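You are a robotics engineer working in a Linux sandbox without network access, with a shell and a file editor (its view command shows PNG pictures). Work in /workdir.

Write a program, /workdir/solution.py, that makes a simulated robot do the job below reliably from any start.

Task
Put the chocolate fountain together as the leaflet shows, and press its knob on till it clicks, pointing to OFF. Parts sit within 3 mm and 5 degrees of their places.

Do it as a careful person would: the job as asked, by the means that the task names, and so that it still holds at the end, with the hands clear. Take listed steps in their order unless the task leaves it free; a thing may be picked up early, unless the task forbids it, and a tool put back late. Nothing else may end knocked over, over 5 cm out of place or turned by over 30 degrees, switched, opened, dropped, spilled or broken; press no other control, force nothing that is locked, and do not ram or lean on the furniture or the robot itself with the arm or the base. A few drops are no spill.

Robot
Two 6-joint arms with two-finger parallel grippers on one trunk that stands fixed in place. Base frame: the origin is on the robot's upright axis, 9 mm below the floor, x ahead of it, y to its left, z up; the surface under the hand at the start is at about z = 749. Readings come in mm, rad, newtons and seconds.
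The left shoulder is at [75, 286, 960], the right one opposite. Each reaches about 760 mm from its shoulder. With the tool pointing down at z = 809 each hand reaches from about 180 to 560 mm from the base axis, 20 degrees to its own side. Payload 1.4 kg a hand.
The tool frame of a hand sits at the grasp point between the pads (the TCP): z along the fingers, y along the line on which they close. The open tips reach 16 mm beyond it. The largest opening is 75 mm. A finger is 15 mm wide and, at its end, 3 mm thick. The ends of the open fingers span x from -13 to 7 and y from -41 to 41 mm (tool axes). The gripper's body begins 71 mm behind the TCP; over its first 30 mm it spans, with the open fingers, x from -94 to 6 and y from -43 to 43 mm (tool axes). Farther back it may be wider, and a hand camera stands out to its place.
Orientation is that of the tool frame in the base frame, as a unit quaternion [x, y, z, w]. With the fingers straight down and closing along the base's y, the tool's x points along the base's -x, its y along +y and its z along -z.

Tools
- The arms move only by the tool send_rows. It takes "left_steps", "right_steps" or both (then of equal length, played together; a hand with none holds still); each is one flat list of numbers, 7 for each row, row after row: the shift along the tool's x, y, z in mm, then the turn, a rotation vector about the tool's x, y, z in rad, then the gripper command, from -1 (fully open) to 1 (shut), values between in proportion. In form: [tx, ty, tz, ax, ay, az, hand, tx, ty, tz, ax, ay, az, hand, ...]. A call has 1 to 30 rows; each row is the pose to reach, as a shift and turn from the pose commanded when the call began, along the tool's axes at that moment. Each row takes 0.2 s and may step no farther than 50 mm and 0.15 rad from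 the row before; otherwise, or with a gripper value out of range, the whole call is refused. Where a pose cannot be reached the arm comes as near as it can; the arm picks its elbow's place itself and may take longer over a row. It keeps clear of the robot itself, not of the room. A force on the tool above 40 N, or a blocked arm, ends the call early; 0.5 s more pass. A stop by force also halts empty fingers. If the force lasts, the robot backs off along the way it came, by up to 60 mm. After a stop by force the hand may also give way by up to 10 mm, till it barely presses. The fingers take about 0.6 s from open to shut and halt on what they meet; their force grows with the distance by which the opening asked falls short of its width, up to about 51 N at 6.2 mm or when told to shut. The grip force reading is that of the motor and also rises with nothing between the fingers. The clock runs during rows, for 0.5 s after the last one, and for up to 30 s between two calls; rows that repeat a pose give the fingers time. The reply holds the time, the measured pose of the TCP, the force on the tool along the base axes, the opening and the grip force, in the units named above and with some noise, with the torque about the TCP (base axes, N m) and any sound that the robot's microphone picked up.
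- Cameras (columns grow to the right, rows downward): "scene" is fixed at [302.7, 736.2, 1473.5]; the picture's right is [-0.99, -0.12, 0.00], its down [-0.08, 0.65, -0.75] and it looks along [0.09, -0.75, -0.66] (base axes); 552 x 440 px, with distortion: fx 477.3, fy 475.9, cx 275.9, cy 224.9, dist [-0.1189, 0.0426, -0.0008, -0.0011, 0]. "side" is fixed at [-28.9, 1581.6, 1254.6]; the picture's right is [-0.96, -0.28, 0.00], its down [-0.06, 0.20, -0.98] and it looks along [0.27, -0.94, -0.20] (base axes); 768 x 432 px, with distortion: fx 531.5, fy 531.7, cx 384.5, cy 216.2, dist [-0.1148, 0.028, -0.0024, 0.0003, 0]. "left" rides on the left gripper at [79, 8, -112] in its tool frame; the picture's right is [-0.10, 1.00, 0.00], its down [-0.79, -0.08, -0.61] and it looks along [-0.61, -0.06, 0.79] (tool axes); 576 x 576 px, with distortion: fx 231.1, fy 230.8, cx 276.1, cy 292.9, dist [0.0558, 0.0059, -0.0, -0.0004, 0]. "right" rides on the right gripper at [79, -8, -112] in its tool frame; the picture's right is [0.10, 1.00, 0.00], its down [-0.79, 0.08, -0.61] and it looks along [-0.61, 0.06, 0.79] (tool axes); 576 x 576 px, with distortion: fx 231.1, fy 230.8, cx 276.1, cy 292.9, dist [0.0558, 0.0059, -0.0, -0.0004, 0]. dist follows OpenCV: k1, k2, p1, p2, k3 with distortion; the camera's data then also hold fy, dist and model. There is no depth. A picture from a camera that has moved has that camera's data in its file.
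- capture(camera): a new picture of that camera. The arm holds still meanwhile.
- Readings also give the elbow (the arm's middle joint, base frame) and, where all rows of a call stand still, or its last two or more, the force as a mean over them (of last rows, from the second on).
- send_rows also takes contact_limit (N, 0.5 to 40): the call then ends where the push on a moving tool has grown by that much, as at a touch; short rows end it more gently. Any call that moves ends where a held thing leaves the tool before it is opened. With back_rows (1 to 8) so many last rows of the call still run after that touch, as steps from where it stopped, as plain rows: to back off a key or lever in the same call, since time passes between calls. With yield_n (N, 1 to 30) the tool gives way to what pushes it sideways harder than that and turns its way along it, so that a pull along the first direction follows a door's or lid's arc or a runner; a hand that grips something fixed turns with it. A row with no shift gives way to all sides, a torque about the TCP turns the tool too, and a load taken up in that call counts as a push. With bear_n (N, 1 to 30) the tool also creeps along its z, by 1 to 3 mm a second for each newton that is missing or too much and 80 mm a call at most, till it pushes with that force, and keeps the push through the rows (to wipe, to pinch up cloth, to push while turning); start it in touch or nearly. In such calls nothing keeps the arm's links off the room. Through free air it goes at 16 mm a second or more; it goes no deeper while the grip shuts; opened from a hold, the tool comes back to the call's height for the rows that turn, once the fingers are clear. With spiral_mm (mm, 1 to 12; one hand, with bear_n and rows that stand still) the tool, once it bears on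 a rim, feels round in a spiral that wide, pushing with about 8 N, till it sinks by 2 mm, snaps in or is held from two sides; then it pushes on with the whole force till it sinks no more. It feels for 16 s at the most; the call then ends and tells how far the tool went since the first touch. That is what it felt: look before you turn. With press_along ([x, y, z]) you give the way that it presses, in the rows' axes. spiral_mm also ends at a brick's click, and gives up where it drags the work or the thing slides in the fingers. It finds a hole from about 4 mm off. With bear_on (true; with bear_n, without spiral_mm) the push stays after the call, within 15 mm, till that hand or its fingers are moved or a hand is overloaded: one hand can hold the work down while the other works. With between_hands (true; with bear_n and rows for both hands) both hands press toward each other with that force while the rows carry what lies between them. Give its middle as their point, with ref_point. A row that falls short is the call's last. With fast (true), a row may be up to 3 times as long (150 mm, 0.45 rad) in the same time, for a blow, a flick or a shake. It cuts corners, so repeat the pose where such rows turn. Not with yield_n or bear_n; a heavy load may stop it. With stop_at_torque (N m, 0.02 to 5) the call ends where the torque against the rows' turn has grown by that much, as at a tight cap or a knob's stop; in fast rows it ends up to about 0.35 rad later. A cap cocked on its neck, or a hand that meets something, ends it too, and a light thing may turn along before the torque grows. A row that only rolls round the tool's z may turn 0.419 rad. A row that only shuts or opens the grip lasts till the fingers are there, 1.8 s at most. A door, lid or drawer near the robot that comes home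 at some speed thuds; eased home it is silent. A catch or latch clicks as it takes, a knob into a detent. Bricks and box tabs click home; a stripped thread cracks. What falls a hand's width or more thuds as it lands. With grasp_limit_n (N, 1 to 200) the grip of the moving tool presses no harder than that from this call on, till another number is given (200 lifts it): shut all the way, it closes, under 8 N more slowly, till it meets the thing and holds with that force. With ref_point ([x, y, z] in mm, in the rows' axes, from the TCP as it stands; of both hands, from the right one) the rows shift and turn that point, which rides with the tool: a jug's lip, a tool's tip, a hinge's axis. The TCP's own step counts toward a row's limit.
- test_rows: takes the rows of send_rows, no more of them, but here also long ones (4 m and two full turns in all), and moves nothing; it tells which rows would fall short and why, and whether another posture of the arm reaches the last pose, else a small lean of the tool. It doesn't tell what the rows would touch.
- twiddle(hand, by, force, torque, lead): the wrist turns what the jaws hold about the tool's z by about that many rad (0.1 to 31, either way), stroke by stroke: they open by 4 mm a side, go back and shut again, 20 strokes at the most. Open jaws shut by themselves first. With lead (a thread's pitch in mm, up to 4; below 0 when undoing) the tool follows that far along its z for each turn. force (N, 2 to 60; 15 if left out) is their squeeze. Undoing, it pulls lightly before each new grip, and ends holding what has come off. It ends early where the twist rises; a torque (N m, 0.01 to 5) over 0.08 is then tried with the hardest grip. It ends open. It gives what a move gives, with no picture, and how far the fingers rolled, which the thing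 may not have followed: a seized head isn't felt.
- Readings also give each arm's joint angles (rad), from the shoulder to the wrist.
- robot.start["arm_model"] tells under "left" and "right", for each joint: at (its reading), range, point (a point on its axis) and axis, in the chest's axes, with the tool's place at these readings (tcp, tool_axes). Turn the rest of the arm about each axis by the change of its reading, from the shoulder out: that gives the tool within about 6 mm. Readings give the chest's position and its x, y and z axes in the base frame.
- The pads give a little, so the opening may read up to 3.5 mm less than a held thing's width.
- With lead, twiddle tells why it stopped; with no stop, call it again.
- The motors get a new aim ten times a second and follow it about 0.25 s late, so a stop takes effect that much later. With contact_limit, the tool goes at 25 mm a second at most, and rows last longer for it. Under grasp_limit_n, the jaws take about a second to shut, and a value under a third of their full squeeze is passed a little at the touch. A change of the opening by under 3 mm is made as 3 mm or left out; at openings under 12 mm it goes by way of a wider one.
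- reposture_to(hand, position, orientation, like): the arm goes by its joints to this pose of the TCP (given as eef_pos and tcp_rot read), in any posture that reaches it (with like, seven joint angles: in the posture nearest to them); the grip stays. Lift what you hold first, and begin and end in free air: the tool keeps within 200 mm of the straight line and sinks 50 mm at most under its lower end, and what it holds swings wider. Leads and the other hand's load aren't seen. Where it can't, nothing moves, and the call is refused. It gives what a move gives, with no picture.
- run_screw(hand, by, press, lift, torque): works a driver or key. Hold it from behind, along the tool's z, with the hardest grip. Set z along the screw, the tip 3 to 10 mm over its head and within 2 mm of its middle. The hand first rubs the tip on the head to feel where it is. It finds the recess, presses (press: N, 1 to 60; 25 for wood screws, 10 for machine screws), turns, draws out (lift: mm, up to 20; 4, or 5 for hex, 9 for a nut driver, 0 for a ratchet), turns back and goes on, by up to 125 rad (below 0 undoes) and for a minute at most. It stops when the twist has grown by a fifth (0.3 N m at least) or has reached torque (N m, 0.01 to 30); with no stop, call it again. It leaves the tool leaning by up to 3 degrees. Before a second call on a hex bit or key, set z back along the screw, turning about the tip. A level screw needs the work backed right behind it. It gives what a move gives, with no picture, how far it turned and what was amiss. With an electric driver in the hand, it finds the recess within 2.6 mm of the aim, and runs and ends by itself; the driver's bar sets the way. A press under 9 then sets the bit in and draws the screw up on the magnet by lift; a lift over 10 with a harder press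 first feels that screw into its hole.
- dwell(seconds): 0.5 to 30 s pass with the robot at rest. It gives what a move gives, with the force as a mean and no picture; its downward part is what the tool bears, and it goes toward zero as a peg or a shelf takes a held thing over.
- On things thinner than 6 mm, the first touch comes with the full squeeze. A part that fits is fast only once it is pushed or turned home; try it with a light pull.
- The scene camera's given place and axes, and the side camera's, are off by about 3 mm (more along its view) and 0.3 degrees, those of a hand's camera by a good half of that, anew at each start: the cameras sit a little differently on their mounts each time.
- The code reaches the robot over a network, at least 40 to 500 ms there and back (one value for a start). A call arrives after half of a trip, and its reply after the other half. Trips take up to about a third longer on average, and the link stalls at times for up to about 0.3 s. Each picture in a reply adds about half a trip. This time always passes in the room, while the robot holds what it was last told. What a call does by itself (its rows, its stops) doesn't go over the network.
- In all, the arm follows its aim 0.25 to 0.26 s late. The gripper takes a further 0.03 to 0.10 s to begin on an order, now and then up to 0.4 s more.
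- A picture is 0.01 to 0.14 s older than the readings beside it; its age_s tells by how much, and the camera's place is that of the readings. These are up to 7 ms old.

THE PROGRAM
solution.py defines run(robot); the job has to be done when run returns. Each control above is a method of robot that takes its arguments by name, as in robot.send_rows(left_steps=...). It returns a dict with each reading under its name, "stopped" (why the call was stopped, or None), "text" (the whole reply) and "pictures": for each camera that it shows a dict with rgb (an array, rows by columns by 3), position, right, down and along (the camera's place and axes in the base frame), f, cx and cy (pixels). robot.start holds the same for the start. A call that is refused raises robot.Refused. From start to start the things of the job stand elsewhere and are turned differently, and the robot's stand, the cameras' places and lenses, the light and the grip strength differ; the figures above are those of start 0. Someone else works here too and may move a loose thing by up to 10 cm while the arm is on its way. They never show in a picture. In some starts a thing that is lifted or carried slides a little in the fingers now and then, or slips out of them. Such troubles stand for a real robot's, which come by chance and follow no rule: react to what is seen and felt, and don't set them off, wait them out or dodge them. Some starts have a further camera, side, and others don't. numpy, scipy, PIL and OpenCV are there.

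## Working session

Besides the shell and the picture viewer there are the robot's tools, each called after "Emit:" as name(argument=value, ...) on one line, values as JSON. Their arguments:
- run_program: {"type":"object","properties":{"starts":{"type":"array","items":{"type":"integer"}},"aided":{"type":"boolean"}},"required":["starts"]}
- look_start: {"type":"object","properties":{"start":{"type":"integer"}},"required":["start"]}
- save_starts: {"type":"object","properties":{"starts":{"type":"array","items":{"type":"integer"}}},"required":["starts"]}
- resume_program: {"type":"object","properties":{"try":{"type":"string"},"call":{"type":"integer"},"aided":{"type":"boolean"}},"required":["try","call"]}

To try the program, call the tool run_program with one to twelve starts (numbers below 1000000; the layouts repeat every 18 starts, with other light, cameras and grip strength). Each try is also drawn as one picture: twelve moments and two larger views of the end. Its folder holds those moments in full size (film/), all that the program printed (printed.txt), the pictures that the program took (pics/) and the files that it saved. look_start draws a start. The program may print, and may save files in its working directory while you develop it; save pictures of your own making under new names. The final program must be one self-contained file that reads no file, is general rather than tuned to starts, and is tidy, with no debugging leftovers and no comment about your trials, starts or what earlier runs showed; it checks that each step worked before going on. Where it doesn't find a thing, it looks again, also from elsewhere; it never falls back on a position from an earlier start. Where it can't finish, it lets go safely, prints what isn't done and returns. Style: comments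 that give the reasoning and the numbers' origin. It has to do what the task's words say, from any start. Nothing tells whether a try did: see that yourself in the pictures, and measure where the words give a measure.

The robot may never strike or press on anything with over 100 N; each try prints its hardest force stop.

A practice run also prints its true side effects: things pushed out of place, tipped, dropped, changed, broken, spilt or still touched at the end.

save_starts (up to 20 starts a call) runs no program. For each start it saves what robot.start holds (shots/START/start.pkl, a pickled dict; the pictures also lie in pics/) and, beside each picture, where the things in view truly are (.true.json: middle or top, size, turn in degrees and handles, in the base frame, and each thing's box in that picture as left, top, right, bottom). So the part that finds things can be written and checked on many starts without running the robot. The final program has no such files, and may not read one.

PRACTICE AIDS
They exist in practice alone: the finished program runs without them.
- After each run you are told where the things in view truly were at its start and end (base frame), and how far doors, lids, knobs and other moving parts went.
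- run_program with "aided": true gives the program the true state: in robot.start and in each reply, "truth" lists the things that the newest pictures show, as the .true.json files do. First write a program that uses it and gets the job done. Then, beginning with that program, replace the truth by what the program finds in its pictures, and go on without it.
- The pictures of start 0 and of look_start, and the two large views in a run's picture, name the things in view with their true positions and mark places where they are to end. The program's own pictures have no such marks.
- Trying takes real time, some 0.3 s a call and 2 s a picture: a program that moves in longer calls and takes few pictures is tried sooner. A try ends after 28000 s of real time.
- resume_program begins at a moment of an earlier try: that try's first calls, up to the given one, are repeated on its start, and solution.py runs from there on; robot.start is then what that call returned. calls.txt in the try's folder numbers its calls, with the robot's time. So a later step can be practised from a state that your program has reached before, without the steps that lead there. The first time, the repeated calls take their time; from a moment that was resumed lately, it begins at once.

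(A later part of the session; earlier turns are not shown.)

Emit:
run_program(starts=[54,55,57,58,60,61,62,63], aided=true)

```text
start 54: the program ran to its end; ended at 256 s after 91 calls; force stops 0; side effects: none; picture: runs/029_start54/film.png
truly, at the start (base frame, mm): fountain base middle [418.0, 21.0, 803.0], turned -95.0 degrees; fountain basin middle [420.0, 286.0, 758.0], turned -26.0 degrees; long column tube middle [260.0, 14.0, 788.0], turned -100.0 degrees; large fountain tier middle [300.0, -256.0, 756.0], turned -88.0 degrees; medium column tube middle [337.0, -99.0, 776.0], turned -151.0 degrees; medium fountain tier middle [529.0, -328.0, 754.0], turned 55.0 degrees; short column tube middle [599.0, 52.0, 768.0], turned -142.0 degrees; small fountain tier middle [600.0, 163.0, 752.0], turned -15.0 degrees; fountain crown middle [599.0, -53.0, 756.0], turned 36.0 degrees; fountain auger middle [473.0, -168.0, 844.0], turned -59.0 degrees; fountain knob middle [312.0, 137.0, 750.0], turned -71.0 degrees; drying peg middle [473.0, -168.0, 756.0], turned -59.0 degrees; green lead middle [318.0, -462.0, 741.0]; green plug middle [458.0, -449.0, 746.0], turned -95.0 degrees
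truly, at the end (base frame, mm): fountain base middle [418.0, 21.0, 803.0], turned -95.0 degrees; fountain basin middle [458.0, 17.0, 834.0], turned -55.0 degrees; long column tube middle [260.0, 14.0, 788.0], turned -100.0 degrees; large fountain tier middle [300.0, -256.0, 756.0], turned -88.0 degrees; medium column tube middle [337.0, -99.0, 776.0], turned -151.0 degrees; medium fountain tier middle [529.0, -328.0, 754.0], turned 55.0 degrees; short column tube middle [599.0, 52.0, 768.0], turned -142.0 degrees; small fountain tier middle [600.0, 163.0, 752.0], turned -15.0 degrees; fountain crown middle [599.0, -53.0, 756.0], turned 36.0 degrees; fountain auger middle [474.0, -165.0, 844.0], turned -53.0 degrees; fountain knob middle [312.0, 137.0, 750.0], turned -71.0 degrees

start 55: the program ran to its end; ended at 1275 s after 465 calls; force stops 0; side effects: none; picture: runs/029_start55/film.png
truly, at the start (base frame, mm): fountain base middle [479.0, -224.0, 795.0], turned -99.0 degrees; fountain basin middle [369.0, 45.0, 751.0], turned 106.0 degrees; long column tube middle [524.0, -45.0, 781.0], turned -158.0 degrees; large fountain tier middle [274.0, -520.0, 748.0], turned -173.0 degrees; medium column tube middle [570.0, -545.0, 769.0], turned 174.0 degrees; medium fountain tier middle [445.0, -470.0, 747.0], turned -99.0 degrees; short column tube middle [361.0, -355.0, 761.0], turned -6.0 degrees; small fountain tier middle [578.0, 56.0, 745.0], turned 80.0 degrees; fountain crown middle [446.0, -358.0, 749.0], turned -91.0 degrees; fountain auger middle [573.0, -391.0, 837.0], turned -71.0 degrees; fountain knob middle [300.0, -178.0, 743.0], turned 4.0 degrees; drying peg middle [573.0, -391.0, 749.0], turned -71.0 degrees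; green lead middle [292.0, -669.0, 733.0]; green plug middle [432.0, -665.0, 738.0], turned -99.0 degrees
truly, at the end (base frame, mm): fountain base middle [479.0, -224.0, 795.0], turned -99.0 degrees; fountain basin middle [519.0, -231.0, 826.0], turned 66.0 degrees; long column tube middle [519.0, -231.0, 860.0], turned 165.0 degrees; large fountain tier middle [519.0, -231.0, 878.0], turned 57.0 degrees; medium column tube middle [519.0, -231.0, 934.0], turned -152.0 degrees; medium fountain tier middle [520.0, -231.0, 942.0], turned -71.0 degrees; short column tube middle [520.0, -231.0, 988.0], turned 26.0 degrees; small fountain tier middle [521.0, -231.0, 990.0], turned 50.0 degrees; fountain crown middle [520.0, -231.0, 1022.0], turned -122.0 degrees; fountain auger middle [518.0, -231.0, 924.0], turned -49.0 degrees; fountain knob middle [396.0, -211.0, 776.0], turned -100.0 degrees

start 57: the program ran to its end; ended at 1325 s after 477 calls; force stops 0; side effects: none; picture: runs/029_start57/film.png
truly, at the start (base frame, mm): fountain base middle [370.0, 138.0, 804.0], turned -78.0 degrees; fountain basin middle [304.0, 326.0, 760.0], turned 14.0 degrees; long column tube middle [538.0, 194.0, 790.0], turned 72.0 degrees; large fountain tier middle [339.0, -257.0, 758.0], turned -3.0 degrees; medium column tube middle [558.0, 17.0, 778.0], turned 134.0 degrees; medium fountain tier middle [426.0, -44.0, 756.0], turned -94.0 degrees; short column tube middle [319.0, -76.0, 770.0], turned -49.0 degrees; small fountain tier middle [515.0, 366.0, 754.0], turned -172.0 degrees; fountain crown middle [702.0, -62.0, 758.0], turned -169.0 degrees; fountain auger middle [609.0, -84.0, 846.0], turned -79.0 degrees; fountain knob middle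 [244.0, -22.0, 752.0], turned 126.0 degrees; green lead middle [423.0, -372.0, 743.0]; orange lead middle [444.0, -478.0, 743.0]; green plug middle [563.0, -370.0, 747.0], turned -79.0 degrees; orange plug middle [575.0, -425.0, 747.0], turned -79.0 degrees; green plug middle [553.0, -319.0, 747.0], turned -79.0 degrees
truly, at the end (base frame, mm): fountain base middle [370.0, 138.0, 804.0], turned -78.0 degrees; fountain basin middle [409.0, 146.0, 835.0], turned 23.0 degrees; long column tube middle [409.0, 147.0, 869.0], turned 122.0 degrees; large fountain tier middle [410.0, 146.0, 887.0], turned -6.0 degrees; medium column tube middle [409.0, 146.0, 943.0], turned -156.0 degrees; medium fountain tier middle [409.0, 146.0, 951.0], turned -86.0 degrees; short column tube middle [410.0, 146.0, 997.0], turned -5.0 degrees; small fountain tier middle [410.0, 145.0, 999.0], turned 155.0 degrees; fountain crown middle [409.0, 146.0, 1031.0], turned -142.0 degrees; fountain auger middle [409.0, 146.0, 933.0], turned -47.0 degrees; fountain knob middle [288.0, 120.0, 785.0], turned -78.0 degrees
truly, parts that move: date tag printer roll cover turns from 0 (shut) to 100 (open) degrees: 15.5 at the start, 15.5 to 15.5 on the way, 15.5 at the end

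start 58: the program ran to its end; ended at 1480 s after 454 calls; force stops 0; side effects: cf knob on the floor; picture: runs/029_start58/film.png
truly, at the start (base frame, mm): fountain base middle [420.0, -133.0, 811.0], turned -95.0 degrees; fountain basin middle [298.0, 133.0, 767.0], turned -46.0 degrees; long column tube middle [551.0, -296.0, 797.0], turned -108.0 degrees; large fountain tier middle [220.0, -414.0, 765.0], turned 25.0 degrees; medium column tube middle [341.0, -257.0, 785.0], turned -98.0 degrees; medium fountain tier middle [402.0, -382.0, 763.0], turned -115.0 degrees; short column tube middle [239.0, -201.0, 777.0], turned 111.0 degrees; small fountain tier middle [530.0, 80.0, 761.0], turned -11.0 degrees; fountain crown middle [487.0, -518.0, 765.0], turned -127.0 degrees; fountain auger middle [531.0, -373.0, 853.0], turned -94.0 degrees; fountain knob middle [243.0, -109.0, 759.0], turned -65.0 degrees; drying peg middle [531.0, -373.0, 765.0], turned -94.0 degrees; green lead middle [246.0, -607.0, 750.0]; green plug middle [386.0, -596.0, 754.0], turned -96.0 degrees; green plug middle [380.0, -648.0, 754.0], turned -96.0 degrees
truly, at the end (base frame, mm): fountain base middle [420.0, -133.0, 811.0], turned -95.0 degrees; fountain basin middle [460.0, -136.0, 842.0], turned -92.0 degrees; long column tube middle [460.0, -136.0, 876.0], turned -91.0 degrees; large fountain tier middle [461.0, -136.0, 894.0], turned 86.0 degrees; medium column tube middle [461.0, -136.0, 950.0], turned -110.0 degrees; medium fountain tier middle [461.0, -135.0, 958.0], turned -72.0 degrees; short column tube middle [461.0, -135.0, 1004.0], turned -161.0 degrees; small fountain tier middle [461.0, -135.0, 1006.0], turned -16.0 degrees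; fountain crown middle [461.0, -135.0, 1038.0], turned -75.0 degrees; fountain auger middle [460.0, -137.0, 940.0], turned -60.0 degrees; fountain knob middle [213.0, 213.0, 19.0], turned 175.0 degrees
truly, parts that move: date tag printer roll cover turns from 0 (shut) to 100 (open) degrees: 16 at the start, 16 to 16 on the way, 16 at the end

start 60: the program ran to its end; ended at 275 s after 100 calls; force stops 0; side effects: none; picture: runs/029_start60/film.png
truly, at the start (base frame, mm): fountain base middle [428.0, 249.0, 807.0], turned -56.0 degrees; fountain basin middle [265.0, 370.0, 762.0], turned -57.0 degrees; long column tube middle [649.0, 206.0, 792.0], turned -160.0 degrees; large fountain tier middle [565.0, -128.0, 760.0], turned -144.0 degrees; medium column tube middle [330.0, 91.0, 780.0], turned 112.0 degrees; medium fountain tier middle [543.0, 73.0, 758.0], turned 123.0 degrees; short column tube middle [574.0, 360.0, 772.0], turned 83.0 degrees; small fountain tier middle [366.0, 535.0, 756.0], turned 108.0 degrees; fountain crown middle [449.0, 440.0, 760.0], turned -177.0 degrees; fountain auger middle [686.0, 30.0, 848.0], turned -40.0 degrees; fountain knob middle [406.0, 24.0, 754.0], turned -159.0 degrees; green lead middle [662.0, -208.0, 745.0]; orange lead middle [721.0, -298.0, 745.0]; green plug middle [762.0, -110.0, 750.0], turned -56.0 degrees; green plug middle [791.0, -154.0, 750.0], turned -56.0 degrees
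truly, at the end (base frame, mm): fountain base middle [428.0, 249.0, 807.0], turned -56.0 degrees; fountain basin middle [462.0, 272.0, 837.0], turned -120.0 degrees; long column tube middle [649.0, 206.0, 792.0], turned -160.0 degrees; large fountain tier middle [565.0, -128.0, 760.0], turned -144.0 degrees; medium column tube middle [330.0, 91.0, 780.0], turned 112.0 degrees; medium fountain tier middle [543.0, 73.0, 758.0], turned 123.0 degrees; short column tube middle [574.0, 360.0, 772.0], turned 83.0 degrees; small fountain tier middle [366.0, 535.0, 756.0], turned 108.0 degrees; fountain crown middle [449.0, 440.0, 760.0], turned -177.0 degrees; fountain auger middle [685.0, 30.0, 848.0], turned -43.0 degrees; fountain knob middle [406.0, 24.0, 754.0], turned -159.0 degrees
truly, parts that move: date tag printer roll cover turns from 0 (shut) to 100 (open) degrees: -0 at the start, -0 to -0 on the way, -0 at the end

start 61: the program ran to its end; ended at 1023 s after 331 calls; force stops 0; side effects: none; picture: runs/029_start61/film.png
truly, at the start (base frame, mm): fountain base middle [449.0, 13.0, 814.0], turned -86.0 degrees; fountain basin middle [438.0, 329.0, 769.0], turned 82.0 degrees; long column tube middle [580.0, 146.0, 799.0], turned 131.0 degrees; large fountain tier middle [317.0, -235.0, 767.0], turned 159.0 degrees; medium column tube middle [668.0, 40.0, 787.0], turned -158.0 degrees; medium fountain tier middle [504.0, -227.0, 765.0], turned 75.0 degrees; short column tube middle [625.0, -96.0, 779.0], turned 93.0 degrees; small fountain tier middle [581.0, 245.0, 763.0], turned -97.0 degrees; fountain crown middle [677.0, 161.0, 767.0], turned 4.0 degrees; fountain auger middle [642.0, -259.0, 855.0], turned -111.0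 degrees; fountain knob middle [481.0, 156.0, 761.0], turned -61.0 degrees; green lead middle [322.0, -419.0, 752.0]; green plug middle [462.0, -421.0, 757.0], turned -102.0 degrees; drying peg middle [642.0, -259.0, 767.0], turned -111.0 degrees; green plug middle [451.0, -472.0, 757.0], turned -102.0 degrees
truly, at the end (base frame, mm): fountain base middle [449.0, 13.0, 814.0], turned -86.0 degrees; fountain basin middle [490.0, 15.0, 844.0], turned 43.0 degrees; long column tube middle [490.0, 15.0, 878.0], turned 135.0 degrees; large fountain tier middle [490.0, 16.0, 896.0], turned 144.0 degrees; medium column tube middle [490.0, 15.0, 952.0], turned -140.0 degrees; medium fountain tier middle [490.0, 15.0, 960.0], turned 103.0 degrees; short column tube middle [490.0, 15.0, 1006.0], turned 81.0 degrees; small fountain tier middle [490.0, 15.0, 1008.0], turned -125.0 degrees; fountain crown middle [466.0, 213.0, 767.0], turned 148.0 degrees; fountain auger middle [489.0, 16.0, 942.0], turned -81.0 degrees; fountain knob middle [481.0, 156.0, 761.0], turned -61.0 degrees
truly, parts that move: date tag printer roll cover turns from 0 (shut) to 100 (open) degrees: 5.8 at the start, 5.8 to 5.8 on the way, 5.8 at the end

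start 62: the program ran to its end; ended at 261 s after 81 calls; force stops 0; side effects: none; picture: runs/029_start62/film.png
truly, at the start (base frame, mm): fountain base middle [452.0, -126.0, 798.0], turned -106.0 degrees; fountain basin middle [461.0, 135.0, 753.0], turned -102.0 degrees; long column tube middle [589.0, 53.0, 783.0], turned -92.0 degrees; large fountain tier middle [276.0, -327.0, 751.0], turned -100.0 degrees; medium column tube middle [256.0, -174.0, 771.0], turned -2.0 degrees; medium fountain tier middle [470.0, -451.0, 749.0], turned -42.0 degrees; short column tube middle [281.0, -53.0, 763.0], turned 31.0 degrees; small fountain tier middle [632.0, 179.0, 747.0], turned -105.0 degrees; fountain crown middle [582.0, -304.0, 751.0], turned 2.0 degrees; fountain auger middle [471.0, -286.0, 839.0], turned -77.0 degrees; fountain knob middle [307.0, 101.0, 745.0], turned 66.0 degrees; drying peg middle [471.0, -286.0, 751.0], turned -77.0 degrees
truly, at the end (base frame, mm): fountain base middle [452.0, -126.0, 798.0], turned -106.0 degrees; fountain basin middle [491.0, -136.0, 828.0], turned -124.0 degrees; long column tube middle [589.0, 53.0, 783.0], turned -92.0 degrees; large fountain tier middle [276.0, -327.0, 751.0], turned -100.0 degrees; medium column tube middle [256.0, -174.0, 771.0], turned -2.0 degrees; medium fountain tier middle [470.0, -451.0, 749.0], turned -42.0 degrees; short column tube middle [281.0, -53.0, 763.0], turned 31.0 degrees; small fountain tier middle [632.0, 179.0, 747.0], turned -105.0 degrees; fountain crown middle [591.0, -294.0, 751.0], turned -24.0 degrees; fountain auger middle [550.0, -283.0, 745.0], turned -53.0 degrees; fountain knob middle [307.0, 101.0, 745.0], turned 66.0 degrees

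start 63: the program ran to its end; ended at 1108 s after 407 calls; force stops 0; side effects: none; picture: runs/029_start63/film.png
truly, at the start (base frame, mm): fountain base middle [539.0, 88.0, 802.0], turned 103.0 degrees; fountain basin middle [306.0, 259.0, 758.0], turned -75.0 degrees; long column tube middle [557.0, 248.0, 788.0], turned -59.0 degrees; large fountain tier middle [380.0, -231.0, 756.0], turned -10.0 degrees; medium column tube middle [377.0, 36.0, 776.0], turned -22.0 degrees; medium fountain tier middle [669.0, -220.0, 754.0], turned 46.0 degrees; short column tube middle [368.0, -77.0, 768.0], turned -171.0 degrees; small fountain tier middle [551.0, 371.0, 752.0], turned -152.0 degrees; fountain crown middle [552.0, -67.0, 756.0], turned 106.0 degrees; fountain auger middle [694.0, -66.0, 844.0], turned -73.0 degrees; fountain knob middle [307.0, 44.0, 750.0], turned 158.0 degrees; green lead middle [497.0, -426.0, 741.0]
truly, at the end (base frame, mm): fountain base middle [530.0, 81.0, 802.0], turned 124.0 degrees; fountain basin middle [497.0, 59.0, 833.0], turned -109.0 degrees; long column tube middle [497.0, 58.0, 867.0], turned -85.0 degrees; large fountain tier middle [497.0, 58.0, 885.0], turned 58.0 degrees; medium column tube middle [498.0, 58.0, 941.0], turned -149.0 degrees; medium fountain tier middle [498.0, 59.0, 949.0], turned 78.0 degrees; short column tube middle [498.0, 58.0, 995.0], turned -142.0 degrees; small fountain tier middle [498.0, 57.0, 997.0], turned 173.0 degrees; fountain crown middle [497.0, 57.0, 1029.0], turned 49.0 degrees; fountain auger middle [497.0, 58.0, 931.0], turned -52.0 degrees; fountain knob middle [378.0, 187.0, 749.0], turned -178.0 degrees
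truly, parts that move: date tag printer roll cover turns from 0 (shut) to 100 (open) degrees: 7.6 at the start, 7.6 to 7.6 on the way, 7.6 at the end
```

```bash
cd /workdir; ls; ls dev; wc src/*; dev/sum '029*' 160 | head -150
```

```text
dev
pics
runs
shots
solution.py
src
start0
tmp
aims.py
base0.py
build.py
call.py
cam.py
dims.py
drops.py
dry.py
ed.py
fall.py
fit0.py
fit1.py
hooks.py
kin1.py
kin2.py
kin3.py
knobs.py
kyaw.py
lg
lib.py
miss.py
plot.py
pr
resume.py
resurvey.py
sheet.py
show.py
stub.py
sum
trace.py
   181    953   6377 src/a_geometry.py
   194   1719  10770 src/b_parts.py
   117    811   6426 src/c_arm.py
   137    787   6498 src/d_world.py
   354   2799  21393 src/e_vision.py
   320   2551  18347 src/f_plan.py
   196   1275  10719 src/g_job.py
   340   1735  16042 src/h_carry.py
   119    636   5301 src/i_run.py
  1958  13266 101873 total
== 029_start54 END 91 256.4 cpu 86.790549
@ba ** MOVED at call 31 basin [420. 286. 758.] -> [425. 282. 759.] tilt 0;@au !! DROP auger lift; !! dropped; !! auger missing; 83 238s FIND_AGAIN auger; !! no grasp takes auger to its place; 
== 029_start55 END 465 1275.0 cpu 154.986
@ba ** MOVED at call 32 basin [369. 45. 751.] -> [373. 43. 751.] tilt 1;@lotu !! DROP long tube tilt; !! dropped; 104 294s FIND_AGAIN base; 107 302s FIND_AGAIN long tube;@kn !! DROP knob lift; !! dropped; 387 1076s FIND_AGAIN knob; [call 450 ['heard: snap'] None ]; 
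== 029_start57 END 477 1324.9 cpu 153.462
@ba !! DROP basin lift; !! dropped; 42 136s FIND_AGAIN basin;@metu !! DROP medium tube tilt; ** MOVED at call 198 medium tier [426. -44. 756.] -> [420. -45. 756.] tilt 0; !! dropped; 205 608s FIND_AGAIN medium tube; !! medium tube missing; 238 697s FIND_AGAIN medium tube; 246 714s FIND_AGAIN medium tier;@kn [call 461 ['heard: snap'] None ]; 
== 029_start58 END 454 1479.6 cpu 342.022
@ba ** MOVED at call 32 basin [298. 133. 767.] -> [305. 139. 767.] tilt 0;@shtu !! DROP short tube tilt; ** MOVED at call 266 knob [ 243. -109. 759.] -> [235. -3. 759.] tilt 0; !! dropped; 272 799s FIND_AGAIN short tube; 313 914s FIND_AGAIN knob;@kn !! DROP knob tilt; [call 400 ['heard: thud'] None ]; !! dropped; 405 1154s FIND_AGAIN knob; !! knob is nowhere to be seen; 
== 029_start60 END 100 274.8 cpu 87.49604
@ba ** MOVED at call 31 basin [265. 370. 762.] -> [270. 368. 762.] tilt 0;@au !! DROP auger lift; !! dropped; !! auger missing; 86 243s FIND_AGAIN auger; !! no grasp takes auger to its place; 
== 029_start61 END 331 1022.9 cpu 129.499
@lotu !! DROP long tube lift; !! dropped; 101 315s FIND_AGAIN long tube;@cr !! DROP crown high; [call 320 ['heard: thud'] None ]; !! dropped; 325 1005s FIND_AGAIN crown; !! no grasp takes crown to its place; 
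== 029_start62 END 81 260.4 cpu 79.050834
@ba ** MOVED at call 32 basin [461. 135. 753.] -> [460. 140. 754.] tilt 1;@au !! DROP auger tilt; [call 70 ['heard: thud'] None ]; ** MOVED at call 70 crown [ 582. -304. 751.] -> [ 591. -294. 751.] tilt 0; !! dropped; 75 244s FIND_AGAIN auger; !! no grasp takes auger to its place; 
== 029_start63 END 407 1107.8 cpu 153.453
 ** MOVED at call 35 base [539. 88. 802.] -> [530. 81. 802.] tilt 0; 41 131s FIND_AGAIN base;@ba ** MOVED at call 55 basin [306. 259. 758.] -> [312. 261. 758.] tilt 0;@metu !! DROP medium tube high; [call 205 ['stopped in row 6 (left hand): held thing left tool; commanded pose is now measured one'] stopped in row 6 (left hand): held thing left tool; comman; !! left arm was stopped: stopped in row 6 (left hand): held thing left tool; commanded pose is now measured one; !! dropped; 212 616s FIND_AGAIN medium tube;@kn !! DROP knob high; [call 395 ['heard: thud'] None ]; !! dropped; 401 1086s FIND_AGAIN knob; !! no grasp takes knob to its place; 
```

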